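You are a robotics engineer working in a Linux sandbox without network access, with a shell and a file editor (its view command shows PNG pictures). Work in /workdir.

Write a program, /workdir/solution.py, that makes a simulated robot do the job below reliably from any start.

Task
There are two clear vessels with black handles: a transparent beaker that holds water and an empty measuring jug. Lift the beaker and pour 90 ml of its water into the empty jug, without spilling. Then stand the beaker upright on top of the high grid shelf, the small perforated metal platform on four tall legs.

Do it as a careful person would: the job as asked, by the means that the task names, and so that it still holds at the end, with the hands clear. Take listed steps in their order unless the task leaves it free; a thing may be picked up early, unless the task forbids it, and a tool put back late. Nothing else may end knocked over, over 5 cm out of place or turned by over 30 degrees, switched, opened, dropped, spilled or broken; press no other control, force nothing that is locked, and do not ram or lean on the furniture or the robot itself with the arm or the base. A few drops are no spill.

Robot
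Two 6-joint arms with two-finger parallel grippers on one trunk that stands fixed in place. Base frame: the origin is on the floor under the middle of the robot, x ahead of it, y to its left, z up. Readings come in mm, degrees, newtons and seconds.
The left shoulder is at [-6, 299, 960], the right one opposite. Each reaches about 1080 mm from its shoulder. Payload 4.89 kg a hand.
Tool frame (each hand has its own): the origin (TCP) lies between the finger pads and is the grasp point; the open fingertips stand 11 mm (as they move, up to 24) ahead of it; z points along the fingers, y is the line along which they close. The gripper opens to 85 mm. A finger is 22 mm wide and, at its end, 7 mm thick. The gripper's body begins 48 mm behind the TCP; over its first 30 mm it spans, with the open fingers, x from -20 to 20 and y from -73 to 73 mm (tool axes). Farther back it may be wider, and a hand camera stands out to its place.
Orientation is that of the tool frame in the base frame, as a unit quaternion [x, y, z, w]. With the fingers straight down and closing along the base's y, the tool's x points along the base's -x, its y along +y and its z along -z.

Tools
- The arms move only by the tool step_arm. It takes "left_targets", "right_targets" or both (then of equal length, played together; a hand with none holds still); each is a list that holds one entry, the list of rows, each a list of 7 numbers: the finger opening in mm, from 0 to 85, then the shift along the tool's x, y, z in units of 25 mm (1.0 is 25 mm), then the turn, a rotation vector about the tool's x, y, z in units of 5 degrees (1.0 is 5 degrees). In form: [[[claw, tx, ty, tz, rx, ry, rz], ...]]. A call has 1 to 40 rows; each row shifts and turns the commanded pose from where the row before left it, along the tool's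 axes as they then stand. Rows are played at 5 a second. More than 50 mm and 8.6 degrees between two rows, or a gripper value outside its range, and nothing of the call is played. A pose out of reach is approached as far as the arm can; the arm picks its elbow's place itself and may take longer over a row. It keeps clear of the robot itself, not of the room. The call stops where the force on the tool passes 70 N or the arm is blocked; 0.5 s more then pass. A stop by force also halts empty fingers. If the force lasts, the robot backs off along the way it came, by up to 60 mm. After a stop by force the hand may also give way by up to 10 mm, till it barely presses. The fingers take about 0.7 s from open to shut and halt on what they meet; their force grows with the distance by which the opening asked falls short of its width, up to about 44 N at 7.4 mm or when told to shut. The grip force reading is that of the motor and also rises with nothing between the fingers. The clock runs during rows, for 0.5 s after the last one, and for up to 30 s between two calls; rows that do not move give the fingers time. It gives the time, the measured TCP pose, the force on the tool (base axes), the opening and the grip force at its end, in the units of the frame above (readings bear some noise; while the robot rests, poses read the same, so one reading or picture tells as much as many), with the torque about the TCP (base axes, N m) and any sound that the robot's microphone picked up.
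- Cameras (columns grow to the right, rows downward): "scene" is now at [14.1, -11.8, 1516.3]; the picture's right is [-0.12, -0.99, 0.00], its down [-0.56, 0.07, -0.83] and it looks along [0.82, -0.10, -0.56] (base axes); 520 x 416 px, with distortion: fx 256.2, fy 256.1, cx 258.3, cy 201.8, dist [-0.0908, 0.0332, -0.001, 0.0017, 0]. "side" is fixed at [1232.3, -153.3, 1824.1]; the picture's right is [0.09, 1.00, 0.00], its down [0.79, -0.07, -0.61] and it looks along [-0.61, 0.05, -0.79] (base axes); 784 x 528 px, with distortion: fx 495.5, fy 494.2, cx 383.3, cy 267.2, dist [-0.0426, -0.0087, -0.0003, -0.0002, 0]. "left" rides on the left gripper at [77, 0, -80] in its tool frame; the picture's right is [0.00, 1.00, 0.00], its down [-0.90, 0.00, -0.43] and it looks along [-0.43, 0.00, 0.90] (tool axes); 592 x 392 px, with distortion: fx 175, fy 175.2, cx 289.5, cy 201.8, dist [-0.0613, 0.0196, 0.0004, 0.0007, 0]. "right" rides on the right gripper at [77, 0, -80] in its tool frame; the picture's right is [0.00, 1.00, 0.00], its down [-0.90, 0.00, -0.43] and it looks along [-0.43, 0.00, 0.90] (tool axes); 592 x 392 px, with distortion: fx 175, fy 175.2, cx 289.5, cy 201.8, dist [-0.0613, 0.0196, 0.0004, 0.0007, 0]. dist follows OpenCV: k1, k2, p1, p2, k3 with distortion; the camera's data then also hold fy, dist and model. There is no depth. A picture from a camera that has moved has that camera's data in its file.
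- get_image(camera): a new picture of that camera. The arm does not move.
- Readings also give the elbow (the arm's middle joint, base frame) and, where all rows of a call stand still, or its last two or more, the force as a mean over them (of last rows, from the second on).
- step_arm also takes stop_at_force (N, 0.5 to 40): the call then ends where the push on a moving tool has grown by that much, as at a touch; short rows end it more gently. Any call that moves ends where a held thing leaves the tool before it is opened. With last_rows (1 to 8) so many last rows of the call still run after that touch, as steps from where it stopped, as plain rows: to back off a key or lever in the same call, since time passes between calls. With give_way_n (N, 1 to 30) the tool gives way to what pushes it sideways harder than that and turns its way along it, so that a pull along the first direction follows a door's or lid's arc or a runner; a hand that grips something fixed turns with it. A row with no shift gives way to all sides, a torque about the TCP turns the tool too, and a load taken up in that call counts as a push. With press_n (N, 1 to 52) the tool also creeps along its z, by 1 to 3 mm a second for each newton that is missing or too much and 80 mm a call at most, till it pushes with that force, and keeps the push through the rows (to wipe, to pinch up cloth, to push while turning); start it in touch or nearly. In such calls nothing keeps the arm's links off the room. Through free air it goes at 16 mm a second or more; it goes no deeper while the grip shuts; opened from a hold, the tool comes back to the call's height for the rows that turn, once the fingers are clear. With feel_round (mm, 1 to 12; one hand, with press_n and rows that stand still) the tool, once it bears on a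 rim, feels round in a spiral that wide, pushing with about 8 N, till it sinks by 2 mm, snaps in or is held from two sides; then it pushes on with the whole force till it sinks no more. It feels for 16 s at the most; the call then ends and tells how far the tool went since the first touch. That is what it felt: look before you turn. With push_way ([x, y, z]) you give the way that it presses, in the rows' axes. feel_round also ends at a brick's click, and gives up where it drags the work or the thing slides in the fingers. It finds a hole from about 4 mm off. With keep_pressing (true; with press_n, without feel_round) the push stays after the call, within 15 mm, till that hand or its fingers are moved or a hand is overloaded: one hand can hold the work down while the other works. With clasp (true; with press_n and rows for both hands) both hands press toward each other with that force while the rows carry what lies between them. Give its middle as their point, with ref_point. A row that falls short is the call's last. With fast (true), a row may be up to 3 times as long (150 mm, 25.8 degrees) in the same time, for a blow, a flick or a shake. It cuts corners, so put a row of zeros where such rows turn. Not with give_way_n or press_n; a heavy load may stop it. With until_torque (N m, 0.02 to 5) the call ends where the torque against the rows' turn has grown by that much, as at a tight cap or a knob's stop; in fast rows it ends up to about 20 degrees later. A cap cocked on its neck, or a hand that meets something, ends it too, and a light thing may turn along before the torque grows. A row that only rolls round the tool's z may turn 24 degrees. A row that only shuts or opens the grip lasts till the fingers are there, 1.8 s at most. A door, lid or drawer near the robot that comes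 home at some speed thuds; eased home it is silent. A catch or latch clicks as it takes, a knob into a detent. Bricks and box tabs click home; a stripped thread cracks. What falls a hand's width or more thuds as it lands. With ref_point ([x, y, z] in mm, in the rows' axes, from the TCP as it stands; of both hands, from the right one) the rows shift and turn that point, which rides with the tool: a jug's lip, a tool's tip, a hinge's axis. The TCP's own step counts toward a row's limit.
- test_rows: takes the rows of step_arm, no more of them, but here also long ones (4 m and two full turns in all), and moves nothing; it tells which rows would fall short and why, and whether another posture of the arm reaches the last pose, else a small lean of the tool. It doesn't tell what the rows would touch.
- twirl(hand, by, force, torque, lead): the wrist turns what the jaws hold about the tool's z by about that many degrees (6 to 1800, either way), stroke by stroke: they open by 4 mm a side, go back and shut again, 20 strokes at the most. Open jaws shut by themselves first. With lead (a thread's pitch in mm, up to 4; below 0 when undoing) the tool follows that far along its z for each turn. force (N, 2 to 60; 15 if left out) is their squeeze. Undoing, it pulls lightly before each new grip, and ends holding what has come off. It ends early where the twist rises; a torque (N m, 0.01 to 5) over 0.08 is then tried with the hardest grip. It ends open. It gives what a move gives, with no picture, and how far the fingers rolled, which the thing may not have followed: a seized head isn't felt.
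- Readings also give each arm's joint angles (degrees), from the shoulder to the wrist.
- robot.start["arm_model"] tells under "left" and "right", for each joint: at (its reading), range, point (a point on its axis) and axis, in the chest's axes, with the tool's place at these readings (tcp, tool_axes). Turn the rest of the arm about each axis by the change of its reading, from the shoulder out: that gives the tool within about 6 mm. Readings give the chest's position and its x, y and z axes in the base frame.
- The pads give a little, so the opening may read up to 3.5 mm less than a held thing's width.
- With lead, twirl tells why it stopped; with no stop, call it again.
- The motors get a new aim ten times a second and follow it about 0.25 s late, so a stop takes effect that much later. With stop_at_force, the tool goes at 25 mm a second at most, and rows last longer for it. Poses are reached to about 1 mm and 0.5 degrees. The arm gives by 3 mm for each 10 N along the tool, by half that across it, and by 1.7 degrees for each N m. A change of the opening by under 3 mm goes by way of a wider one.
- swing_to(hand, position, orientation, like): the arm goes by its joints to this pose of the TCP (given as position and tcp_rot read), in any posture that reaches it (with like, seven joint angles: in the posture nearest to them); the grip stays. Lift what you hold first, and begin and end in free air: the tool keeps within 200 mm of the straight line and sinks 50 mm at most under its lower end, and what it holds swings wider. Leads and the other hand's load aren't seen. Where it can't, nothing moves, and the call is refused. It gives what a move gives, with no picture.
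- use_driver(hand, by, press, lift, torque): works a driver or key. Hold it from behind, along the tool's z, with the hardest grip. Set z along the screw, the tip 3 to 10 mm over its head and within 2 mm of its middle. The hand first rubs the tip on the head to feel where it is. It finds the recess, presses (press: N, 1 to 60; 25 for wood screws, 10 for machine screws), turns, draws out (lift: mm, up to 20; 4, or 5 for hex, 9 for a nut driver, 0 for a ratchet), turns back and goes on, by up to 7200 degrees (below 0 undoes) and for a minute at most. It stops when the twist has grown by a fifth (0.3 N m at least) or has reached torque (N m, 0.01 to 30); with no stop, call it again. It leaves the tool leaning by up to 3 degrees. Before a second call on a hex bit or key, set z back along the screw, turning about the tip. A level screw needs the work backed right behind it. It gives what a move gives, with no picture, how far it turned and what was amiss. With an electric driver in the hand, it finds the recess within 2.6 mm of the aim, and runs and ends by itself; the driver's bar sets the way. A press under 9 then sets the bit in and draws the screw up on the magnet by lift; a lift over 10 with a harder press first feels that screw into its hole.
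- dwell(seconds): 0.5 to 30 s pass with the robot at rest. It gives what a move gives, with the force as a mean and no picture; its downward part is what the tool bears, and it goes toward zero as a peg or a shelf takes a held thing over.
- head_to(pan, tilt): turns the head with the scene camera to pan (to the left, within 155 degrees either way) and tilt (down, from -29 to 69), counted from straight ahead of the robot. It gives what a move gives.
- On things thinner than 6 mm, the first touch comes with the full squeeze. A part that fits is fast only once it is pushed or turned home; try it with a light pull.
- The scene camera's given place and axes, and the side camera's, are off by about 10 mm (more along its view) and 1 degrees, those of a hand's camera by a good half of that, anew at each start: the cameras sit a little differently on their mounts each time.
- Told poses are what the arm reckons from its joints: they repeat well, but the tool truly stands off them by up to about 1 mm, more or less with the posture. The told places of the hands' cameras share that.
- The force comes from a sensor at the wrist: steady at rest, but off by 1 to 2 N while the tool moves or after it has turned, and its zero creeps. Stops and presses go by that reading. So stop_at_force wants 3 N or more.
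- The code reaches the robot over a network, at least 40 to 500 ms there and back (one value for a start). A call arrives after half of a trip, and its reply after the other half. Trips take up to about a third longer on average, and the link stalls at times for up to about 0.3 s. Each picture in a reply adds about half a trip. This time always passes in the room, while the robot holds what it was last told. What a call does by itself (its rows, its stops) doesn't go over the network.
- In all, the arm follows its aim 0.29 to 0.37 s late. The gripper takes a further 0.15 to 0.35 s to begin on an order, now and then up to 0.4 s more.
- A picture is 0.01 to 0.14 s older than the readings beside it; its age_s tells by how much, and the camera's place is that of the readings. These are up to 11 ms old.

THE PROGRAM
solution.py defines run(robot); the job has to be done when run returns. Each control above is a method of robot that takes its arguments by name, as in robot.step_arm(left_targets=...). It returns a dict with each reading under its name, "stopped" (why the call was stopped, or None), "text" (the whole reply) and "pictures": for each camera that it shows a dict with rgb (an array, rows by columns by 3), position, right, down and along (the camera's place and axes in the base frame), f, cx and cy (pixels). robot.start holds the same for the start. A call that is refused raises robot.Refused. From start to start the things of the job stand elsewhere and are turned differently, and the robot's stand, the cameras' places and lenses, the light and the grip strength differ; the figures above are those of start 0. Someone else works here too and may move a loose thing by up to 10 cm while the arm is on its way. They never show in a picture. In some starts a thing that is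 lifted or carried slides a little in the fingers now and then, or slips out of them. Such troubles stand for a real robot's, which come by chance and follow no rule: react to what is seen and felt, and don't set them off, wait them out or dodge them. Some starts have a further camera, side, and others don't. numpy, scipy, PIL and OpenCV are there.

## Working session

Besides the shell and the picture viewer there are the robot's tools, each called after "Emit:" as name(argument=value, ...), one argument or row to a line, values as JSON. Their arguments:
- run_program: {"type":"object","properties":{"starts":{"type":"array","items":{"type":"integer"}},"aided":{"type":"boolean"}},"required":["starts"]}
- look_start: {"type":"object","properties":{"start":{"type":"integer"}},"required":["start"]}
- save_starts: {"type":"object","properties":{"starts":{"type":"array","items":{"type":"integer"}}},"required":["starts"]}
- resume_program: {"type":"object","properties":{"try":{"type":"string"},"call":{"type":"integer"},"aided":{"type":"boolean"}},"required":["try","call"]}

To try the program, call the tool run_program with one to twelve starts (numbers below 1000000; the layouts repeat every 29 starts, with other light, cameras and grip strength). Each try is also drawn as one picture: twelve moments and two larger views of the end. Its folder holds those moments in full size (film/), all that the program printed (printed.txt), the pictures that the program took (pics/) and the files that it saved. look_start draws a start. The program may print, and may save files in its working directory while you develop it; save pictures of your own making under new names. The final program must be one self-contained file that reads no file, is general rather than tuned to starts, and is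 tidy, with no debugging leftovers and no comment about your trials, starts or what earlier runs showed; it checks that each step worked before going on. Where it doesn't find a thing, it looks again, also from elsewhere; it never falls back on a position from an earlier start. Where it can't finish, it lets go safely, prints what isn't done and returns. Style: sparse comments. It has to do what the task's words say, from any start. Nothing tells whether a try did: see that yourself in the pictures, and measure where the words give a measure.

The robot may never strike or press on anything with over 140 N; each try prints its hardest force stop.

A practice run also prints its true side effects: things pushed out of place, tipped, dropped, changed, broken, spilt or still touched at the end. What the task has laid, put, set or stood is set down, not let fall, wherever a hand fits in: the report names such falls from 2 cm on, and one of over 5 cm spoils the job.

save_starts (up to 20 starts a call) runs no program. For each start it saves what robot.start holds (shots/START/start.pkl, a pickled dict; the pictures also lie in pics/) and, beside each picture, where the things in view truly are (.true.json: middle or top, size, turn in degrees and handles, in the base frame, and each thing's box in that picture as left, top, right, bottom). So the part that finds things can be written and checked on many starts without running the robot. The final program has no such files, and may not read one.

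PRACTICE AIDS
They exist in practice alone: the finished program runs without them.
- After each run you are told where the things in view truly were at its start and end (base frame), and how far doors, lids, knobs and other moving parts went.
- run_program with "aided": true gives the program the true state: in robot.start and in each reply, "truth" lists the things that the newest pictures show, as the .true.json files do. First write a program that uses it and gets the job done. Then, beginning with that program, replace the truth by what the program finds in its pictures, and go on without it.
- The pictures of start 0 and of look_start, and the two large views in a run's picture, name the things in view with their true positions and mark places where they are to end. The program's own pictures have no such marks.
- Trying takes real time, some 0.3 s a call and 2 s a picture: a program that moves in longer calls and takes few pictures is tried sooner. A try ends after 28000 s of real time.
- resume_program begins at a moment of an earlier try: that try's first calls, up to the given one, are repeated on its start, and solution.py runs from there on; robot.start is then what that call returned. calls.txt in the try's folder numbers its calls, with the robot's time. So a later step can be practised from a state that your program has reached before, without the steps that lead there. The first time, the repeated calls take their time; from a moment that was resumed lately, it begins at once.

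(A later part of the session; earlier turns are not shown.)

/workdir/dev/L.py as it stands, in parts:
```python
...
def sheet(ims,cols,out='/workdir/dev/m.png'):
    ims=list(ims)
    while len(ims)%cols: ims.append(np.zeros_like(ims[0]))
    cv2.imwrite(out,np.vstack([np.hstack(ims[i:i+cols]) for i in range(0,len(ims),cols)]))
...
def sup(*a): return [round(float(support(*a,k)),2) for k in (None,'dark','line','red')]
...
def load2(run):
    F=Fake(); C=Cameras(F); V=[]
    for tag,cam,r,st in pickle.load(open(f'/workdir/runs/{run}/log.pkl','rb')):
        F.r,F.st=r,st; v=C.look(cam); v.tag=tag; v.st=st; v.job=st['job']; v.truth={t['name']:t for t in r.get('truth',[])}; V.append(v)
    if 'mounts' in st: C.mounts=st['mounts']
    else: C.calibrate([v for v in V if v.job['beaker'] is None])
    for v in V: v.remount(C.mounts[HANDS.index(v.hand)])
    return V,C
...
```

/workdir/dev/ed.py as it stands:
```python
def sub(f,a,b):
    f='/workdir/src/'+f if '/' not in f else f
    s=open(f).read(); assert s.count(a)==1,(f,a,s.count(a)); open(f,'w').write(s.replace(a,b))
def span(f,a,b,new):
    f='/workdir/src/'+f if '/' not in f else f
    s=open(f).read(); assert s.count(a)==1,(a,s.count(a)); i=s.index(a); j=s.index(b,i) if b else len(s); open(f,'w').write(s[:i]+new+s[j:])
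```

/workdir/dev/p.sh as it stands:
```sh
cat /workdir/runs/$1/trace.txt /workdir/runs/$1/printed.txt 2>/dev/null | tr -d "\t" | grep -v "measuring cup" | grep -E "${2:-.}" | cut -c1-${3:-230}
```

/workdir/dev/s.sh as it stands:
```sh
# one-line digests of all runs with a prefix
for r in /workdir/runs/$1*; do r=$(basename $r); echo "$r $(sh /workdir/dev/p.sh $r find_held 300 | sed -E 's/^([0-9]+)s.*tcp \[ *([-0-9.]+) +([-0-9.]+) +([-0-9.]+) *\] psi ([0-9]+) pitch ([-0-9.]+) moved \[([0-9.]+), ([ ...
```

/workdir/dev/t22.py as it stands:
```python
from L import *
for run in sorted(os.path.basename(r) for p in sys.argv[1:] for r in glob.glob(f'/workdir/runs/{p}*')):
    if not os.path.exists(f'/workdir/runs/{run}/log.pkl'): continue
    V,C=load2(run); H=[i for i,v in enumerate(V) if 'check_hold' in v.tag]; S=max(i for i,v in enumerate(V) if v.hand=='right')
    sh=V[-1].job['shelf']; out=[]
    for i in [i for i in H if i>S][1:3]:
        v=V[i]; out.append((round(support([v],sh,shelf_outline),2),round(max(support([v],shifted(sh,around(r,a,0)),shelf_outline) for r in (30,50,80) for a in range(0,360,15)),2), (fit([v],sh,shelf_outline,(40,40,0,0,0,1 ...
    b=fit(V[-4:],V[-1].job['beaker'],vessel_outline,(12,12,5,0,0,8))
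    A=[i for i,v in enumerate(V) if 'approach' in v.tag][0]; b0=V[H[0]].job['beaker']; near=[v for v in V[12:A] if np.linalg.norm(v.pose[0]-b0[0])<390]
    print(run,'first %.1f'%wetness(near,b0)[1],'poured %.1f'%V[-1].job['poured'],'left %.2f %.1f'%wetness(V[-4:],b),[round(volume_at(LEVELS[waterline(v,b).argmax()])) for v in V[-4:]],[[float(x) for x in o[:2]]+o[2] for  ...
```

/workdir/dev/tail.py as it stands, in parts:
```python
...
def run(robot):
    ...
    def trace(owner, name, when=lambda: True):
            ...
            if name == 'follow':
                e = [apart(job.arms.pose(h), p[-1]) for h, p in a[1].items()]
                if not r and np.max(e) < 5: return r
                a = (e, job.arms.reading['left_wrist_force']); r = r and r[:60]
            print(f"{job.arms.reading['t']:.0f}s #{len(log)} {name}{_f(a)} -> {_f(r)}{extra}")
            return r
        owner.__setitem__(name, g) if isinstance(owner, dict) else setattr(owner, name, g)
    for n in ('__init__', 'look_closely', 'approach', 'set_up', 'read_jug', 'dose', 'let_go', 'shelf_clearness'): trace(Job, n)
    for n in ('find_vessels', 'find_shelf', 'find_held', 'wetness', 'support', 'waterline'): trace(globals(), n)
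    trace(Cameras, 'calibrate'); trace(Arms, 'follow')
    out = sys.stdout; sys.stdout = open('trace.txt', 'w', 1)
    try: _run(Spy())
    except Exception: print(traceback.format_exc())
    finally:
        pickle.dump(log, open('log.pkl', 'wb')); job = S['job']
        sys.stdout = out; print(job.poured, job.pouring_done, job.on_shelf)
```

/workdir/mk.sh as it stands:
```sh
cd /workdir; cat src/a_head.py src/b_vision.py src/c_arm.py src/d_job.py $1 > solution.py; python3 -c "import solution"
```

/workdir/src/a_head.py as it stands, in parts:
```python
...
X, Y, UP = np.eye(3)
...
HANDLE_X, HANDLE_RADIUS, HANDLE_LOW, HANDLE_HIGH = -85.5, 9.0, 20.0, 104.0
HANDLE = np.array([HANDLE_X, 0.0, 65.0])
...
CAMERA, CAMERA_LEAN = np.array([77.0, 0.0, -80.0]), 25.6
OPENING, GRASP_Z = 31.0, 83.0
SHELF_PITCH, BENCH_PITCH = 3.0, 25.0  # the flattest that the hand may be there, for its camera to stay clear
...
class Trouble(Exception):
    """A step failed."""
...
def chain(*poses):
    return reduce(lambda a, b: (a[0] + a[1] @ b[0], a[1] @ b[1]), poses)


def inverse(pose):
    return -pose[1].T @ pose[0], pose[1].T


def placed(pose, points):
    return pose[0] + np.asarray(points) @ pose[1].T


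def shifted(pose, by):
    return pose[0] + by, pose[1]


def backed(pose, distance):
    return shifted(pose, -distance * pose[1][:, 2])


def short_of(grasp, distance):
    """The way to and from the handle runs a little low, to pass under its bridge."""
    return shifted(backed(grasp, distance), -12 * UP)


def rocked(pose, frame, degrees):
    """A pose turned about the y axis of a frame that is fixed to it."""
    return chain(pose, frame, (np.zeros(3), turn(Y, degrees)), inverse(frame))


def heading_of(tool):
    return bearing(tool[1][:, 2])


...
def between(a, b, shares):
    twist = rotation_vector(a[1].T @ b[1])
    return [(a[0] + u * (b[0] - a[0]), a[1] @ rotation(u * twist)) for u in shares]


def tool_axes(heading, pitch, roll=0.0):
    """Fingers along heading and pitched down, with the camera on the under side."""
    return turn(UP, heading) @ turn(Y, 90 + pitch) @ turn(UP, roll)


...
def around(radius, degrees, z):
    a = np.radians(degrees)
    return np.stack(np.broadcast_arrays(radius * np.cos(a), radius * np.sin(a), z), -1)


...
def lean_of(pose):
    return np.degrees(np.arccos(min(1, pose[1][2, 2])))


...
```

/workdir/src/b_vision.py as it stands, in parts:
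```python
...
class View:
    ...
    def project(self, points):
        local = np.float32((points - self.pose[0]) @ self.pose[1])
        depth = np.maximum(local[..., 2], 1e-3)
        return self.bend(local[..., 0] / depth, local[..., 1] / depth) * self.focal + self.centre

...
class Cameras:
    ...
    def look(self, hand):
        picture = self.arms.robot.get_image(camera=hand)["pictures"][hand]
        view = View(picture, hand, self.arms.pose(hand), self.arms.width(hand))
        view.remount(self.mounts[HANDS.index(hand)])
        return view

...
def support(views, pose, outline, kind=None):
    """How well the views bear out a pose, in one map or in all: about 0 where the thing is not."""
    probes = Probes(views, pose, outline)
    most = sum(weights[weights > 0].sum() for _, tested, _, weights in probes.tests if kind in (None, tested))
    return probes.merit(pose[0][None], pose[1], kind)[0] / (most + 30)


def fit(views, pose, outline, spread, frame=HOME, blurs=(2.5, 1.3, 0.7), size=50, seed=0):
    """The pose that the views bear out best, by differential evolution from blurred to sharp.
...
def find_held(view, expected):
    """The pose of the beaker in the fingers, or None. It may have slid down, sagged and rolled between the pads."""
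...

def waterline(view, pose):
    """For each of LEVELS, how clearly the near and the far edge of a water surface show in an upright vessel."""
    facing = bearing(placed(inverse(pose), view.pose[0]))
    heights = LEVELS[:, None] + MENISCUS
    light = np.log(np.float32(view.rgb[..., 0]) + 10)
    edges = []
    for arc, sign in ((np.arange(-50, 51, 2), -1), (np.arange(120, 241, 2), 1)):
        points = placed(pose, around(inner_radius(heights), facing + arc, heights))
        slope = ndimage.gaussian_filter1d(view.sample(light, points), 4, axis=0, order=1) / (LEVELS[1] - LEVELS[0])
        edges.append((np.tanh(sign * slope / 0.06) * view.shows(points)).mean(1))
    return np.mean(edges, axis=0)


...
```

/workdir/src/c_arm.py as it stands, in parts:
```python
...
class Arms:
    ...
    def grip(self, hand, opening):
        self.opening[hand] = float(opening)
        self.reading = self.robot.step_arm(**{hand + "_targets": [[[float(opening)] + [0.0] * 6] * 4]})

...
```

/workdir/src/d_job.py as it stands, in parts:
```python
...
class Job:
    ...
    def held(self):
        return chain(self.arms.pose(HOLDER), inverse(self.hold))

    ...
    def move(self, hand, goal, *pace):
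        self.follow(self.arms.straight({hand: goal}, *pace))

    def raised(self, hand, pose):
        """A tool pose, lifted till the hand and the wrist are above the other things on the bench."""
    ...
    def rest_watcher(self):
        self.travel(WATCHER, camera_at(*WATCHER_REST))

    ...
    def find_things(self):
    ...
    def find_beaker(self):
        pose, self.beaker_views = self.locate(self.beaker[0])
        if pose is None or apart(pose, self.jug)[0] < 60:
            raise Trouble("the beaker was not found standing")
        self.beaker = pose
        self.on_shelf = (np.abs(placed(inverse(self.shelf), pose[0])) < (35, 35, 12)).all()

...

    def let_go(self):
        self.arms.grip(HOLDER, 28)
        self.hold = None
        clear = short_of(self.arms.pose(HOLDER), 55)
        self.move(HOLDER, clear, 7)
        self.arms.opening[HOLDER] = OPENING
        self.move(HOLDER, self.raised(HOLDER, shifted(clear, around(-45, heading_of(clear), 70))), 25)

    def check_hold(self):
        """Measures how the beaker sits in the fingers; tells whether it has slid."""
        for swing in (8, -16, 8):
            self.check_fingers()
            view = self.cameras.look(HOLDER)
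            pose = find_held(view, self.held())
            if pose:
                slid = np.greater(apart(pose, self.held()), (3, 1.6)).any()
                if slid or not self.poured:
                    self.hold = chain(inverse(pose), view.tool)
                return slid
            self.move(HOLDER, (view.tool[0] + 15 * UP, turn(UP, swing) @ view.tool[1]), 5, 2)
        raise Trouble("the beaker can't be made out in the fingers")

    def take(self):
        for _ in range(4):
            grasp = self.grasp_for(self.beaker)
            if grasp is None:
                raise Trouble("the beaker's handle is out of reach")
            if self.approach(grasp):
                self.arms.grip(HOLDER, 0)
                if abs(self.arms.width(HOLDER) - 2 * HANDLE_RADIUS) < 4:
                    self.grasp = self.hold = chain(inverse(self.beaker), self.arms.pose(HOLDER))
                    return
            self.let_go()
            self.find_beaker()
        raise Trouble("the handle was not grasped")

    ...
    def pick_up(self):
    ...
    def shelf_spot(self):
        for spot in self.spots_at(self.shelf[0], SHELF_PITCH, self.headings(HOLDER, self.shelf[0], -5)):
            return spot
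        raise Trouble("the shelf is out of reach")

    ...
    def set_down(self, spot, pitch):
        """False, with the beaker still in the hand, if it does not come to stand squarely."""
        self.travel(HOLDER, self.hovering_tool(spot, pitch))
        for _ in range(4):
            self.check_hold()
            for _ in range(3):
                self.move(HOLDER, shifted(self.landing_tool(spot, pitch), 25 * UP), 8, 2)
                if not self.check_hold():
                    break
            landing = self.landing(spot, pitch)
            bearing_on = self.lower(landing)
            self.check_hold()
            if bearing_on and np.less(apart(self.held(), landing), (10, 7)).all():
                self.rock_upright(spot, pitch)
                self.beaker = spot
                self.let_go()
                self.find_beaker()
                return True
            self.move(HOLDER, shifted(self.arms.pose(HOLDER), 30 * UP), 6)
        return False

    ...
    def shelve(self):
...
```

Emit:
run_program(
  starts=[10,131,152,301,302,303],
)

```text
start 10: the program ran to its end; ended at 285 s after 121 calls; force stops 0; side effects: none; picture: runs/035_start10/film.png
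truly, at the start (base frame, mm): transparent beaker middle [943.0, -131.0, 946.0], turned -113.0 degrees; cloudy measuring jug middle [612.0, 241.0, 915.0], turned 0.0 degrees; high grid shelf top [631.0, -352.0, 1041.0], turned 0.0 degrees
truly, at the end (base frame, mm): transparent beaker middle [637.0, -339.0, 1096.0], turned -120.0 degrees; cloudy measuring jug middle [612.0, 241.0, 915.0], turned 0.0 degrees; high grid shelf top [631.0, -352.0, 1041.0], turned 0.0 degrees
truly, parts that move: wax paper box lid turns from 0 (shut) to 130 (open) degrees: 18.6 at the start, 18.6 to 18.6 on the way, 18.6 at the end; upright clamp handle slides from 0 (shut) to -43 (open) mm: 0 at the start, 0 to 0 on the way, 0 at the end; upright clamp screw turns from 0 (shut) to 3700 (open) degrees: 7.3 at the start, 7.3 to 7.3 on the way, 7.3 at the end; upright clamp pad slides from -58 (shut) to 42 (open) mm: 0.1 at the start, 0.1 to 0.1 on the way, 0.1 at the end
88.18753826030547 True True

start 131: the program ran to its end; ended at 369 s after 141 calls; force stops 0; side effects: beaker is still touched; picture: runs/035_start131/film.png
truly, at the start (base frame, mm): transparent beaker middle [943.0, -181.0, 946.0], turned -113.0 degrees; cloudy measuring jug middle [679.0, 159.0, 915.0], turned -3.0 degrees; high grid shelf top [631.0, -402.0, 1041.0], turned 0.0 degrees
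truly, at the end (base frame, mm): transparent beaker middle [501.0, -470.0, 1184.0], turned -110.0 degrees; cloudy measuring jug middle [679.0, 159.0, 915.0], turned -3.0 degrees; high grid shelf top [631.0, -402.0, 1041.0], turned 0.0 degrees
truly, parts that move: wax paper box lid turns from 0 (shut) to 130 (open) degrees: 18.6 at the start, 18.6 to 18.6 on the way, 18.6 at the end; upright clamp handle slides from 0 (shut) to -43 (open) mm: 0 at the start, 0 to 0 on the way, 0 at the end; upright clamp screw turns from 0 (shut) to 3700 (open) degrees: 7.3 at the start, 7.3 to 7.3 on the way, 7.3 at the end; upright clamp pad slides from -58 (shut) to 42 (open) mm: 0.1 at the start, 0.1 to 0.1 on the way, 0.1 at the end
92.77399333013979 True False

start 152: the program ran to its end; ended at 308 s after 129 calls; force stops 0; side effects: none; picture: runs/035_start152/film.png
truly, at the start (base frame, mm): transparent beaker middle [943.0, -81.0, 946.0], turned -113.0 degrees; cloudy measuring jug middle [691.0, 327.0, 915.0], turned 2.0 degrees; high grid shelf top [631.0, -302.0, 1041.0], turned 0.0 degrees
truly, at the end (base frame, mm): transparent beaker middle [637.0, -291.0, 1096.0], turned -119.0 degrees; cloudy measuring jug middle [691.0, 327.0, 915.0], turned 2.0 degrees; high grid shelf top [631.0, -302.0, 1041.0], turned 0.0 degrees
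truly, parts that move: wax paper box lid turns from 0 (shut) to 130 (open) degrees: 18.6 at the start, 18.6 to 18.6 on the way, 18.6 at the end; upright clamp handle slides from 0 (shut) to -43 (open) mm: 0 at the start, 0 to 0 on the way, 0 at the end; upright clamp screw turns from 0 (shut) to 3700 (open) degrees: 7.3 at the start, 7.3 to 7.3 on the way, 7.3 at the end; upright clamp pad slides from -58 (shut) to 42 (open) mm: 0.1 at the start, 0.1 to 0.1 on the way, 0.1 at the end
92.77399333013979 True True

start 301: the program ran to its end; ended at 293 s after 119 calls; force stops 0; side effects: none; picture: runs/035_start301/film.png
truly, at the start (base frame, mm): transparent beaker middle [943.0, -181.0, 946.0], turned -113.0 degrees; cloudy measuring jug middle [670.0, 145.0, 915.0], turned 5.0 degrees; high grid shelf top [631.0, -402.0, 1041.0], turned 0.0 degrees
truly, at the end (base frame, mm): transparent beaker middle [636.0, -388.0, 1096.0], turned -122.0 degrees; cloudy measuring jug middle [670.0, 145.0, 915.0], turned 5.0 degrees; high grid shelf top [631.0, -402.0, 1041.0], turned 0.0 degrees
truly, parts that move: wax paper box lid turns from 0 (shut) to 130 (open) degrees: 18.6 at the start, 18.6 to 18.6 on the way, 18.6 at the end; upright clamp handle slides from 0 (shut) to -43 (open) mm: 0 at the start, 0 to 0 on the way, 0 at the end; upright clamp screw turns from 0 (shut) to 3700 (open) degrees: 7.3 at the start, 7.3 to 7.3 on the way, 7.3 at the end; upright clamp pad slides from -58 (shut) to 42 (open) mm: 0.1 at the start, 0.1 to 0.1 on the way, 0.1 at the end
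92.77399333013979 True True

start 302: the program ran to its end; ended at 287 s after 120 calls; force stops 0; side effects: none; picture: runs/035_start302/film.png
truly, at the start (base frame, mm): transparent beaker middle [943.0, -131.0, 946.0], turned -113.0 degrees; cloudy measuring jug middle [762.0, 239.0, 915.0], turned 172.0 degrees; high grid shelf top [631.0, -352.0, 1041.0], turned 0.0 degrees
truly, at the end (base frame, mm): transparent beaker middle [638.0, -340.0, 1096.0], turned -120.0 degrees; cloudy measuring jug middle [762.0, 239.0, 915.0], turned 172.0 degrees; high grid shelf top [631.0, -352.0, 1041.0], turned 0.0 degrees
truly, parts that move: wax paper box lid turns from 0 (shut) to 130 (open) degrees: 18.6 at the start, 18.6 to 18.6 on the way, 18.6 at the end; upright clamp handle slides from 0 (shut) to -43 (open) mm: 0 at the start, 0 to 0 on the way, 0 at the end; upright clamp screw turns from 0 (shut) to 3700 (open) degrees: 7.3 at the start, 7.3 to 7.3 on the way, 7.3 at the end; upright clamp pad slides from -58 (shut) to 42 (open) mm: 0.1 at the start, 0.1 to 0.1 on the way, 0.1 at the end
91.62530165242214 True True

start 303: the program ran to its end; ended at 309 s after 123 calls; force stops 0; side effects: none; picture: runs/035_start303/film.png
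truly, at the start (base frame, mm): transparent beaker middle [943.0, -131.0, 946.0], turned -113.0 degrees; cloudy measuring jug middle [791.0, 231.0, 915.0], turned -103.0 degrees; high grid shelf top [631.0, -352.0, 1041.0], turned 0.0 degrees
truly, at the end (base frame, mm): transparent beaker middle [636.0, -340.0, 1096.0], turned -119.0 degrees; cloudy measuring jug middle [791.0, 231.0, 915.0], turned -103.0 degrees; high grid shelf top [631.0, -352.0, 1041.0], turned 0.0 degrees
truly, parts that move: wax paper box lid turns from 0 (shut) to 130 (open) degrees: 18.6 at the start, 18.6 to 18.6 on the way, 18.6 at the end; upright clamp handle slides from 0 (shut) to -43 (open) mm: 0 at the start, 0 to 0 on the way, 0 at the end; upright clamp screw turns from 0 (shut) to 3700 (open) degrees: 7.3 at the start, 7.3 to 7.3 on the way, 7.3 at the end; upright clamp pad slides from -58 (shut) to 42 (open) mm: 0.1 at the start, 0.1 to 0.1 on the way, 0.1 at the end
87.04438488838527 True True
```

```bash
cd /workdir && sh dev/s.sh 035; cd dev; (python3 t22.py 035) | awk '{printf "%.0f/%.0f ", $3, $5+$8}'
```

```text
035_start10 [#1 x-1 z83 psi64 p37]  ml: 0.19 470.4ml,0.67 42.4ml,0.73 72.3ml,0.65 88.2ml, shelf 0.37 0.37  red 0.22
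035_start131 [#1 x-1 z83 psi63 p37] [#2 x-2 z83 psi62 p32] [#4 x-3 z85 psi62 p29] [#13 x-9 z92 psi64 p25] [#14 x-14 z95 psi64 p23] [#18 x-13 z95 psi64 p18]  ml: 0.16 475.2ml,0.60 39.2ml,0.63 60.0ml,0.63 74.6ml,0.64 74.6ml,0.60 93.9ml, shelf 0.34 0.35  red 0.22
351s #63 look_closely[, left, [ 629.7 -401.8 1043.8], -65.27] -> [None, 4v]
357s #64 look_closely[, left, [ 629.7 -401.8 1043.8], -95.27] -> [None, 1v]
368s #67 look_closely[, left, [ 629.7 -401.8 1043.8], -35.27] -> [None, 3v]
Stopped: the beaker was not found standing
Not done: standing the beaker on the shelf.
035_start152 [#1 x-1 z83 psi64 p37]  ml: 0.23 467.3ml,0.66 46.8ml,0.71 79.1ml,0.67 85.9ml,0.67 92.8ml, shelf 0.40 0.40  red 0.24
035_start301 [#1 x-1 z83 psi63 p37] [#4 x-1 z84 psi63 p35] [#14 x-3 z86 psi63 p29]  ml: 0.12 465.8ml,0.61 46.8ml,0.65 75.7ml,0.63 92.8ml, shelf 0.32 0.32  red 0.24
035_start302 [#1 x-1 z84 psi63 p38]  ml: 0.25 450.2ml,0.60 44.6ml,0.64 74.6ml,0.66 91.6ml, shelf 0.35 0.35  red 0.19
035_start303 [#1 x-1 z83 psi63 p37] [#4 x-3 z86 psi62 p28]  ml: 0.29 459.5ml,0.76 53.4ml,0.80 72.3ml,0.80 87.0ml, shelf 0.35 0.35  red 0.23
147/148 148/314 147/151 148/155 148/152 145/146 
```

```bash
cd /workdir && sh dev/p.sh 035_start131 'find_held|let_go|follow|closely|dose' 230 | tail -22 | sed -E 's/find_held\[\] -> //'; cd dev; cat L.py | head -40
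```

```text
190s #37 <[ 674.   302.3 1005.1] yaw -85.8 lean 54.0> red 0.28 tcp [-4.9  1.  86.9] psi 63 pitch 27.1 moved [2.85, 1.62] w 17.6
196s #39 <[ 675.4  299.  1009. ] yaw -82.5 lean 55.4> red 0.26 tcp [-4.7  1.1 87.1] psi 63 pitch 27.3 moved [0.41, 0.37] w 17.6
211s #39 dose[, -83.54, 124.29, 34.73] -> 90.03
211s #40 <[ 675.3  300.5 1008.5] yaw -83.3 lean 55.4> red 0.26 tcp [-4.8  0.9 87.1] psi 63 pitch 27.2 moved [0.11, 0.11] w 17.6
218s #42 <[ 675.5  299.3 1014.6] yaw -83.4 lean 59.7> red 0.27 tcp [-4.9  1.3 87.1] psi 63 pitch 27.2 moved [0.39, 0.17] w 17.6
233s #42 dose[, -83.54, 90.03, 14.98] -> 76.28
233s #43 <[ 674.9  300.3 1011.7] yaw -83.3 lean 57.4> red 0.26 tcp [-4.7  1.3 86.8] psi 63 pitch 27.2 moved [0.47, 0.17] w 17.6
239s #45 <[ 673.6  303.5 1012.9] yaw -85.9 lean 62.0> red 0.28 tcp [-9.3  1.6 91.5] psi 64 pitch 25.4 moved [6.03, 1.86] w 17.6
248s #45 dose[, -83.54, 76.28, 15.44] -> 76.28
248s #46 <[ 674.9  304.6 1007.2] yaw -83.9 lean 57.0> red 0.26 tcp [-13.6   1.1  95. ] psi 64 pitch 23.3 moved [5.19, 2.10] w 17.6
254s #48 <[ 675.3  299.2 1016.5] yaw -83.9 lean 61.5> red 0.27 tcp [-13.2   1.1  94.9] psi 64 pitch 23.4 moved [0.47, 0.21] w 17.6
269s #48 dose[, -83.54, 76.28, 15.44] -> 59.09
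269s #49 <[ 674.5  300.3 1014.2] yaw -83.6 lean 59.7> red 0.26 tcp [-13.3   1.1  94.9] psi 64 pitch 23.5 moved [0.25, 0.19] w 17.6
295s #54 <[ 690.1  174.5 1062.8] yaw -83.2 lean 0.5> red 0.27 tcp [-13.2   0.9  94.2] psi 64 pitch 23.6 moved [0.90, 0.30] w 17.6
310s #57 <[ 594.4 -339.7 1123. ] yaw -123.8 lean 4.9> red 0.28 tcp [-13.2   0.5  94.6] psi 64 pitch 18.3 moved [8.27, 5.09] w 17.6
318s #58 <[ 628.1 -399.9 1068.1] yaw -124.7 lean 1.1> red 0.26 tcp [-13.5   0.9  93.7] psi 64 pitch 17.7 moved [1.07, 0.82] w 17.6
327s #58 follow[[[8.21, 0.85]], [-0.10, 0.10, 1.10]] -> stopped in row 26 (left hand): the force on the tool changed
327s #59 <[ 628.6 -401.4 1040.8] yaw -124.8 lean 0.2> red 0.25 tcp [-13.7   0.8  93.5] psi 64 pitch 17.5 moved [1.24, 1.02] w 17.6
339s #59 let_go[] -> None
351s #63 look_closely[, left, [ 629.7 -401.8 1043.8], -65.27] -> [None, 4v]
357s #64 look_closely[, left, [ 629.7 -401.8 1043.8], -95.27] -> [None, 1v]
368s #67 look_closely[, left, [ 629.7 -401.8 1043.8], -35.27] -> [None, 3v]
# dev loader: sources + logged runs
import pickle,glob,os,sys,time
for f in sorted(glob.glob('/workdir/src/*.py')): exec(compile(open(f).read(),f,'exec'))
np.set_printoptions(precision=2,suppress=True,linewidth=200)
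class Fake:
    def __init__(s): s.robot=s
    def get_image(s,camera): return s.r
    def pose(s,h): return np.array(s.st[h+'_position'],float),Rotation.from_quat(s.st[h+'_tcp_rot']).as_matrix()
    def width(s,h): return s.st[h+'_width']
def true_pose(t):
    R=turn(UP,t['yaw']); return np.array(t['centre'])+R@[12,0,-55],R
LEARN=('pre150','pre100','pre50','w0','w1','w2','w3','e0','e2','b130','b55')
def load(run):
    F=Fake(); C=Cameras(F); V=[]; C.mounts=np.load(f'/workdir/dev/cache/{run}.npy')
    for tag,cam,r,st in pickle.load(open(f'/workdir/runs/{run}/log.pkl','rb')):
        F.r,F.st=r,st; v=C.look(cam); v.tag=tag; v.st=st; v.truth={t['name']:t for t in r.get('truth',[])}; V.append(v)
    return V,C
def pick(V,tags,hand=None): return [v for t in tags.split(',') for v in V if v.tag==t and (hand is None or v.hand[0]==hand)]
def err(p,t): return np.r_[p[0]-t[0],rotation_vector(t[1].T@p[1])].round(1)
def draw(v,pose,outline,size=420,extra=(),pad=15):
    S=outline(placed(inverse(pose),v.pose[0])); P=np.vstack([s[2] for s in S]+([around(42,np.arange(0,360,30),0)] if outline is vessel_outline else []))
    uv=v.project(placed(pose,P)); c=(uv.min(0)+uv.max(0))/2; h=min(250,(uv.max(0)-uv.min(0)).max()/2+pad); k=size/(2*h)
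    M=np.float32([[-k,0,size/2+k*c[0]],[0,-k,size/2+k*c[1]]])
    im=cv2.warpAffine(np.ascontiguousarray(v.rgb[...,::-1]),M,(size,size),flags=cv2.INTER_CUBIC)
    for col,P in [({'dark':(0,255,0),'line':(255,0,0),'red':(255,255,0),'grey':(0,0,255)}.get(s[0],(255,0,255)),s[2][s[4]>0]) for s in S]+[((255,0,255),e) for e in extra]:
        W=placed(pose,P)
        if len(W):
            for q in v.project(W)[v.shows(W)]: cv2.circle(im,tuple(int(x*16) for x in M@np.r_[q,1]),16,col,-1,cv2.LINE_AA,4)
    cv2.putText(im,v.hand[0]+' '+v.tag,(3,13),0,.45,(0,255,255),1)
    return im
def sheet(ims,cols,out='/workdir/dev/m.png'):
    ims=list(ims)
    while len(ims)%cols: ims.append(np.zeros_like(ims[0]))
    cv2.imwrite(out,np.vstack([np.hstack(ims[i:i+cols]) for i in range(0,len(ims),cols)]))
RUNS=['006_start%d'%s for s in (0,1,3,5,11,13)]
BEAKER,JUG,SHELF='transparent beaker','cloudy measuring jug','high grid shelf'
def sup(*a): return [round(float(support(*a,k)),2) for k in (None,'dark','line','red')]
def plot(x,curves,title='',w=300,h=170,lim=1):
    im=np.full((h,w,3),255,np.uint8); fx=lambda t:(t-x[0])/(x[-1]-x[0])*w
    for g in range(0,200,10): cv2.line(im,(int(fx(g)),0),(int(fx(g)),h),(200,200,200))
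```

```bash
cd /workdir/dev && cat > t32.py <<'E'
from L import *
V,C=load2(sys.argv[1])
ims=[]
for i in eval(sys.argv[2]):
    v=V[i]; im=np.ascontiguousarray(v.rgb[::-1,::-1,::-1][:,90:510]); cv2.putText(im,v.tag,(5,385),0,.6,(0,255,0),2); ims.append(im)
sheet(ims,3)
E
python3 t32.py 035_start131 '[24,55,57,58,59,60]'
```

```text
(no output)
```

View /workdir/dev/m.png

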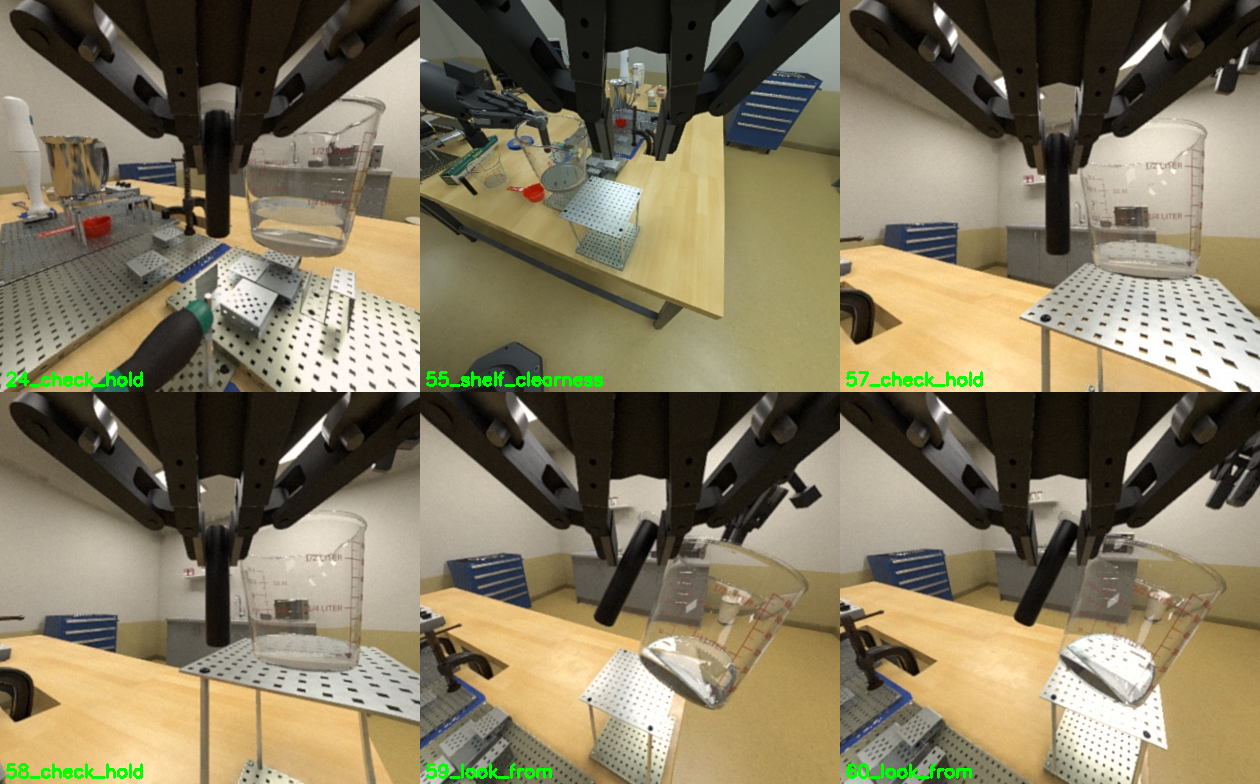

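```bash
cd /workdir/dev && cat > t33.py <<'E'
from L import *
V,C=load2('035_start131')
ims=[]
hold=V[58].job['hold']
for i in (44,47,58,59,61,65):
    v=V[i]; e=chain(v.tool,inverse(v.job['hold'] or hold))
    if i<59: p=find_held(v,e)
    else:
        fr=(np.array([-68,0,102.]),np.eye(3)); e=shifted(e,v.tool[1]@[0,-6,0])
        P=[fit([v],rocked(e,fr,a),vessel_outline,(15,15,15,25,20,25),fr,(6,4,2.5,1.3,.7),150,s) for s,a in enumerate((10,20,30,40)*3)]
        p=max(P,key=lambda p:support([v],p,vessel_outline)); p=fit([v],p,vessel_outline,(3,3,3,4,4,4),fr,(1.3,.7,.7),120)
    t=chain(inverse(v.tool),p)
    print(i,sup([v],p,vessel_outline),'w',v.width,'lean',round(lean_of(p)),'bridge in tool',placed(t,[[-85.5,0,102],[-72,0,102],[-57,0,102]]).round(1).tolist(),'F',v.st['left_wrist_force'])
    c=v.project(placed(p,[[-68,0,95]]))[0]; k=5; M=np.float32([[-k,0,210+k*c[0]],[0,-k,190+k*c[1]]])
    im=cv2.warpAffine(np.ascontiguousarray(v.rgb[...,::-1]),M,(420,380),flags=cv2.INTER_CUBIC); ims.append((255*(im/255.)**.55).astype(np.uint8))
sheet(ims,3)
E
python3 t33.py; grep -n '' ../runs/035_start131/calls.txt | sed -n '119,128p' | cut -c1-220; ls ../runs/035_start131/film | tail -5
```

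```text
44 [0.31, 0.4, 0.0, 0.28] w 17.6 lean 62 bridge in tool [[-13.5, -1.7, 3.8], [-15.9, -13.9, 9.2], [-18.7, -27.4, 15.1]] F [1.6, 0.9, -3.0]
47 [0.3, 0.41, 0.0, 0.27] w 17.6 lean 61 bridge in tool [[-11.7, -1.2, 9.3], [-14.0, -13.4, 14.6], [-16.5, -26.9, 20.6]] F [1.5, 0.7, -2.4]
58 [0.29, 0.39, 0.0, 0.25] w 17.6 lean 0 bridge in tool [[-12.2, -0.9, 10.5], [-14.0, -13.0, 16.2], [-15.9, -26.4, 22.6]] F [-0.1, 0.1, 1.1]
59 [0.37, 0.4, 0.0, 0.35] w 31.2 lean 33 bridge in tool [[-18.5, -11.0, 12.0], [-14.8, -22.5, 18.0], [-10.6, -35.3, 24.6]] F [1.5, -0.5, -3.4]
61 [0.36, 0.4, 0.0, 0.33] w 31.2 lean 32 bridge in tool [[-18.7, -10.7, 11.6], [-15.3, -22.2, 17.9], [-11.4, -34.8, 24.9]] F [1.5, -0.3, -3.2]
65 [0.34, 0.43, 0.0, 0.31] w 31.2 lean 32 bridge in tool [[-18.5, -11.0, 12.1], [-15.3, -22.2, 18.8], [-11.8, -34.7, 26.3]] F [0.3, -0.1, -2.9]
119:119 317.7 s step_arm
120:120 318.1 s get_image
121:121 327.2 s step_arm
122:122 327.6 s get_image
123:123 332.5 s step_arm
124:124 336.4 s step_arm
125:125 339.1 s step_arm
126:126 341.8 s step_arm
127:127 342.2 s get_image
128:128 344.9 s step_arm
07_190s.png
08_227s.png
09_269s.png
10_327s.png
11_369s.png
```

View /workdir/dev/m.png

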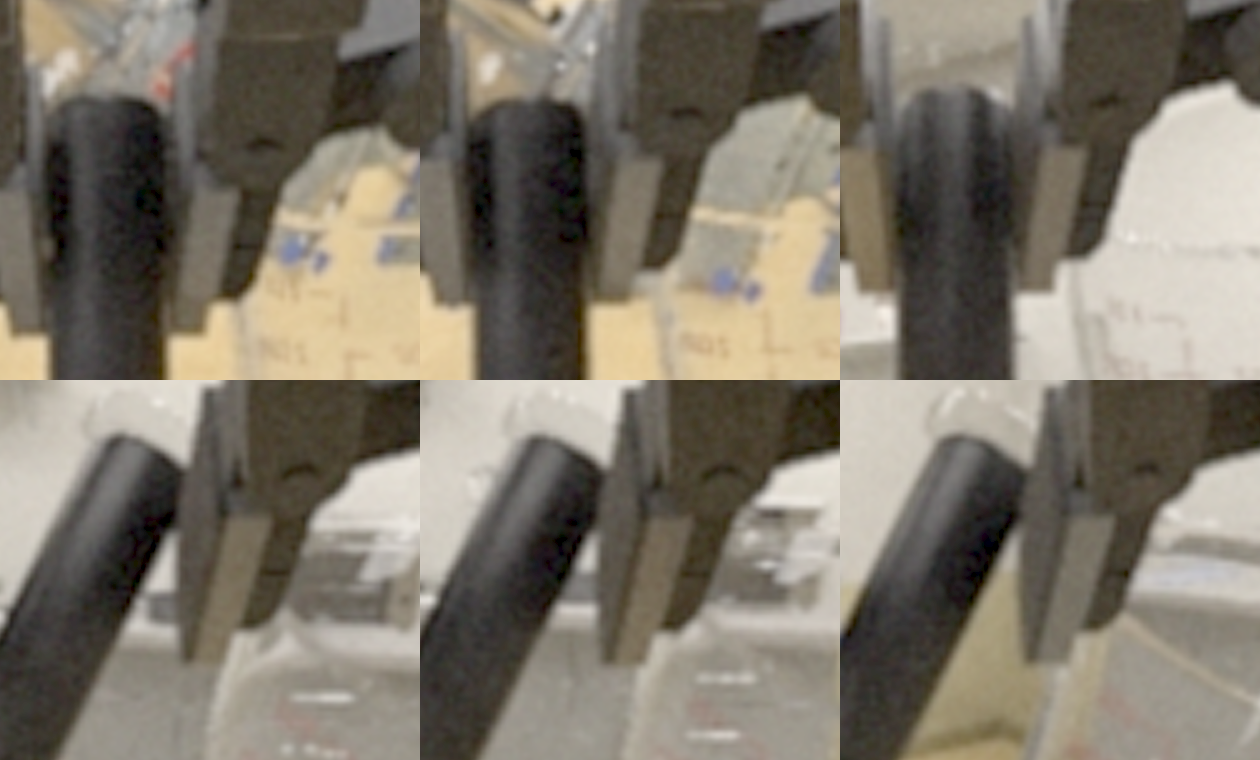

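```bash
cd /workdir && python3 - <<'E'
import sys; sys.path.insert(0,'dev')
from ed import *
f='src/d_job.py'
span(f,'    def let_go(self):','    def check_hold','''    def withdraw(self, distance=55):
        self.arms.grip(HOLDER, LOOSE)
        clear = backed(self.arms.pose(HOLDER), distance)
        self.move(HOLDER, clear, 7)
        self.arms.opening[HOLDER] = OPENING
        self.move(HOLDER, self.raised(HOLDER, shifted(clear, around(-45, heading_of(clear), 70))), 25)

    def way_out(self):
        sunk = shifted(self.arms.pose(HOLDER), min(0, GRASP_Z - self.hold[0][2]) * UP)
        return [self.arms.pose(HOLDER), short_of(sunk, 0), short_of(sunk, 40)]

    def let_go(self):
        """Sinks the open fingers clear of the bridge and backs out; grips again if the beaker comes along."""
        standing, way = self.held(), self.way_out()
        self.arms.grip(HOLDER, LOOSE)
        for pose in way[1:]:
            self.move(HOLDER, pose, 6)
        if came_along(self.cameras.look(HOLDER), standing, self.held()):
            for pose in way[-2::-1]:
                self.move(HOLDER, pose, 6)
            self.arms.grip(HOLDER, 0)
            return False
        self.hold = None
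        self.withdraw(15)
        return True

''')
sub(f,'''            self.let_go()
            self.find_beaker()
        raise Trouble("the handle was not grasped")''','''            self.withdraw()
            self.find_beaker()
        raise Trouble("the handle was not grasped")''')
sub(f,'''                self.beaker = spot
                self.let_go()
                self.find_beaker()
                return True
''','''                if self.let_go():
                    self.beaker = spot
                    self.find_beaker()
                    return True
''')
sub(f,'''            self.let_go()
            self.rest_watcher()''','''            self.withdraw()
            self.rest_watcher()''')
sub('src/a_head.py','OPENING, GRASP_Z = 31.0, 83.0','OPENING, LOOSE, GRASP_Z = 31.0, 28.0, 83.0')
sub('src/b_vision.py','def waterline(view, pose):','''def came_along(view, standing, carried):
    """Whether the beaker has followed the open fingers from where it stood toward where they would carry it."""
    handle = HANDLE, np.eye(3)
    poses = [fit([view], pose, vessel_outline, (12, 12, 12, 8, 8, 28), handle, (6, 4, 2.5, 1.3, 0.7), 110)
             for pose in between(standing, carried, (0, 0.3, 0.5, 0.7))]
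    poses.append(fit([view], standing, vessel_outline, (5, 5, 3, 3, 3, 6), handle, size=80))
    best = max(poses, key=lambda pose: support([view], pose, vessel_outline))
    return np.linalg.norm(placed(best, HANDLE) - placed(standing, HANDLE)) > 16


def waterline(view, pose):''')
E
cat > dev/tail_hook.py <<'E'


_new = Job.way_out
_MODE = {'old': 0}
def _way(self):
    if _MODE['old']:
        _MODE['old'] = 0; print('HOOK old way'); p = self.arms.pose(HOLDER)
        return [p, between(p, short_of(p, 55), [0.75])[0]]
    print('HOOK new way'); return _new(self)
def _work(self):
    self.find_things(); self.pick_up(); self.shelve()
    for old, x, z, pitch in TESTS:
        g = np.array([HANDLE_X, 0, z]) + around(x, 64, 0), tool_axes(64, pitch)
        self.grasp_for = lambda *a: g
        self.take(); self.move(HOLDER, shifted(self.arms.pose(HOLDER), 30 * UP), 6)
        _MODE['old'] = old; print('HOOK test', x, z, pitch)
        self.set_down(self.shelf_spot(), SHELF_PITCH)
TESTS = [(0, -13, 94, 18), (1, -13, 94, 18), (0, -13, 97, 20), (1, -13, 97, 20), (0, -4, 95, 25), (1, -4, 95, 25)]
Job.way_out, Job.work = _way, _work
E
sed -i "s/'find_held', 'wetness'/'find_held', 'came_along', 'wetness'/" dev/tail.py; cat dev/tail.py >> dev/tail_hook.py; sh mk.sh dev/tail_hook.py
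```

```text
(no output)
```

Emit:
run_program(
  starts=[209,214],
  aided=true,
)

```text
start 209: the program ran to its end; ended at 627 s after 258 calls; force stops 0; side effects: none; picture: runs/036_start209/film.png
truly, at the start (base frame, mm): transparent beaker middle [943.0, -131.0, 946.0], turned -113.0 degrees; cloudy measuring jug middle [778.0, 231.0, 915.0], turned -125.0 degrees; high grid shelf top [631.0, -352.0, 1041.0], turned 0.0 degrees
truly, at the end (base frame, mm): transparent beaker middle [637.0, -340.0, 1096.0], turned -121.0 degrees; cloudy measuring jug middle [778.0, 231.0, 915.0], turned -125.0 degrees; high grid shelf top [631.0, -352.0, 1041.0], turned 0.0 degrees
truly, parts that move: wax paper box lid turns from 0 (shut) to 130 (open) degrees: 18.6 at the start, 18.6 to 18.6 on the way, 18.6 at the end; upright clamp handle slides from 0 (shut) to -43 (open) mm: 0 at the start, 0 to 0 on the way, 0 at the end; upright clamp screw turns from 0 (shut) to 3700 (open) degrees: 7.3 at the start, 7.3 to 7.3 on the way, 7.3 at the end; upright clamp pad slides from -58 (shut) to 42 (open) mm: 0.1 at the start, 0.1 to 0.1 on the way, 0.1 at the end
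0.0 False True

start 214: the program ran to its end; ended at 645 s after 258 calls; force stops 0; side effects: none; picture: runs/036_start214/film.png
truly, at the start (base frame, mm): transparent beaker middle [943.0, -181.0, 946.0], turned -113.0 degrees; cloudy measuring jug middle [670.0, 145.0, 915.0], turned 5.0 degrees; high grid shelf top [631.0, -402.0, 1041.0], turned 0.0 degrees
truly, at the end (base frame, mm): transparent beaker middle [636.0, -393.0, 1096.0], turned -123.0 degrees; cloudy measuring jug middle [670.0, 145.0, 915.0], turned 5.0 degrees; high grid shelf top [631.0, -402.0, 1041.0], turned 0.0 degrees
truly, parts that move: wax paper box lid turns from 0 (shut) to 130 (open) degrees: 18.6 at the start, 18.6 to 18.6 on the way, 18.6 at the end; upright clamp handle slides from 0 (shut) to -43 (open) mm: 0 at the start, 0 to 0 on the way, 0 at the end; upright clamp screw turns from 0 (shut) to 3700 (open) degrees: 7.3 at the start, 7.3 to 7.3 on the way, 7.3 at the end; upright clamp pad slides from -58 (shut) to 42 (open) mm: 0.1 at the start, 0.1 to 0.1 on the way, 0.1 at the end
0.0 False True
```

```bash
cd /workdir && sh mk.sh dev/tail.py; cat > dev/h.sh <<'E'
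for r in /workdir/runs/$1*; do echo $r; awk '/find_held/{sub(/.*tcp/,"tcp"); sub(/moved.*/,""); h=$0} /HOOK test/{print} /HOOK (old|new)/{w=$2} /came_along/{print "  ",$2,w,h,$NF} /Stop|Error|slipp/{print} /look_closely/{if(w){sub(/.*-> /,""); print "     ",substr($0,1,45)}}' $r/trace.txt; done
E
sh dev/h.sh 036
```

```text
/workdir/runs/036_start209
   #36 new tcp [-0.7  0.2 82.3] psi 63 pitch 37.1  False
      [<[ 629.9 -348.6 1041.2] yaw -121.3 lean 0.0>
HOOK test -13 94 18
   #47 new tcp [-21.2  -0.   94.3] psi 66 pitch 18.0  False
      [<[ 630.  -348.4 1041. ] yaw -122.0 lean 0.0>
HOOK test -13 94 18
   #58 old tcp [-21.2   0.3  94.2] psi 66 pitch 17.9  False
      [<[ 629.8 -348.3 1041.2] yaw -122.3 lean 0.0>
HOOK test -13 97 20
   #69 new tcp [-21.4   0.2  96.5] psi 65 pitch 19.9  False
      [<[ 630.2 -348.9 1041. ] yaw -122.0 lean 0.0>
HOOK test -13 97 20
   #80 old tcp [-22.1   0.1  97.4] psi 63 pitch 19.7  False
      [<[ 628.5 -348.5 1041.3] yaw -122.4 lean 0.0>
HOOK test -4 95 25
   #91 new tcp [-19.5   0.2  95. ] psi 66 pitch 25.2  False
      [<[ 630.  -348.6 1041.2] yaw -122.2 lean 0.0>
HOOK test -4 95 25
   #102 old tcp [-20.4   0.3  95.3] psi 67 pitch 24.8  False
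      [<[ 629.9 -349.5 1041.4] yaw -121.7 lean 0.0>
/workdir/runs/036_start214
   #36 new tcp [-0.4 -0.1 83.1] psi 63 pitch 37.1  False
      [<[ 630.4 -400.7 1040.6] yaw -122.6 lean 0.0>
HOOK test -13 94 18
   #47 new tcp [-19.2  -0.7  94.5] psi 66 pitch 18.5  False
      [<[ 629.5 -401.4 1040.5] yaw -123.6 lean 0.0>
HOOK test -13 94 18
   #58 old tcp [-18.7  -0.5  94. ] psi 65 pitch 18.1  False
      [<[ 629.9 -402.1 1040.4] yaw -123.0 lean 0.0>
HOOK test -13 97 20
   #69 new tcp [-20.1  -0.5  97.4] psi 63 pitch 19.7  False
      [<[ 629.9 -400.8 1040.5] yaw -123.2 lean 0.0>
HOOK test -13 97 20
   #80 old tcp [-19.8  -0.5  97.8] psi 62 pitch 19.8  False
      [<[ 629.8 -401.5 1040.5] yaw -122.9 lean 0.0>
HOOK test -4 95 25
   #91 new tcp [-18.3  -0.5  95.5] psi 67 pitch 24.6  False
      [<[ 629.3 -401.6 1040.5] yaw -123.1 lean 0.0>
HOOK test -4 95 25
   #102 old tcp [-19.8  -0.2  95. ] psi 67 pitch 24.7  False
      [<[ 628.8 -401.8 1040.6] yaw -123.6 lean 0.0>
```

```bash
cd /workdir && python3 - <<'E'
import sys; sys.path.insert(0,'dev')
from ed import *
f='dev/tail_hook.py'
sub(f,'np.array([HANDLE_X, 0, z]) + around','np.array([HANDLE_X, 0, z - 10]) + around')
sub(f,'        self.take(); self.move','        self.take(); self.arms.grip(HOLDER, 21); self.move(HOLDER, shifted(self.arms.pose(HOLDER), 10 * UP), 2); self.arms.grip(HOLDER, 0); self.move')
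sub(f,'TESTS = [(0, -13, 94, 18), (1, -13, 94, 18), (0, -13, 97, 20), (1, -13, 97, 20), (0, -4, 95, 25), (1, -4, 95, 25)]','TESTS = [(0, -13, 97, 18), (1, -13, 97, 18), (0, -10, 97, 20), (1, -10, 97, 20), (0, -4, 97, 25), (1, -4, 97, 25)]')
E
sh mk.sh dev/tail_hook.py
```

```text
(no output)
```

Emit:
run_program(
  starts=[209,214],
  aided=true,
)

```text
start 209: the program ran to its end; ended at 692 s after 288 calls; force stops 0; side effects: none; picture: runs/037_start209/film.png
truly, at the start (base frame, mm): transparent beaker middle [943.0, -131.0, 946.0], turned -113.0 degrees; cloudy measuring jug middle [778.0, 231.0, 915.0], turned -125.0 degrees; high grid shelf top [631.0, -352.0, 1041.0], turned 0.0 degrees
truly, at the end (base frame, mm): transparent beaker middle [635.0, -343.0, 1096.0], turned -119.0 degrees; cloudy measuring jug middle [778.0, 231.0, 915.0], turned -125.0 degrees; high grid shelf top [631.0, -352.0, 1041.0], turned 0.0 degrees
truly, parts that move: wax paper box lid turns from 0 (shut) to 130 (open) degrees: 18.6 at the start, 18.6 to 18.6 on the way, 18.6 at the end; upright clamp handle slides from 0 (shut) to -43 (open) mm: 0 at the start, 0 to 0 on the way, 0 at the end; upright clamp screw turns from 0 (shut) to 3700 (open) degrees: 7.3 at the start, 7.3 to 7.3 on the way, 7.3 at the end; upright clamp pad slides from -58 (shut) to 42 (open) mm: 0.1 at the start, 0.1 to 0.1 on the way, 0.1 at the end
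0.0 False True

start 214: the program ran to its end; ended at 750 s after 300 calls; force stops 0; side effects: none; picture: runs/037_start214/film.png
truly, at the start (base frame, mm): transparent beaker middle [943.0, -181.0, 946.0], turned -113.0 degrees; cloudy measuring jug middle [670.0, 145.0, 915.0], turned 5.0 degrees; high grid shelf top [631.0, -402.0, 1041.0], turned 0.0 degrees
truly, at the end (base frame, mm): transparent beaker middle [633.0, -394.0, 1096.0], turned -121.0 degrees; cloudy measuring jug middle [670.0, 145.0, 915.0], turned 5.0 degrees; high grid shelf top [631.0, -402.0, 1041.0], turned 0.0 degrees
truly, parts that move: wax paper box lid turns from 0 (shut) to 130 (open) degrees: 18.6 at the start, 18.6 to 18.6 on the way, 18.6 at the end; upright clamp handle slides from 0 (shut) to -43 (open) mm: 0 at the start, 0 to 0 on the way, 0 at the end; upright clamp screw turns from 0 (shut) to 3700 (open) degrees: 7.3 at the start, 7.3 to 7.3 on the way, 7.3 at the end; upright clamp pad slides from -58 (shut) to 42 (open) mm: 0.1 at the start, 0.1 to 0.1 on the way, 0.1 at the end
0.0 False True
```

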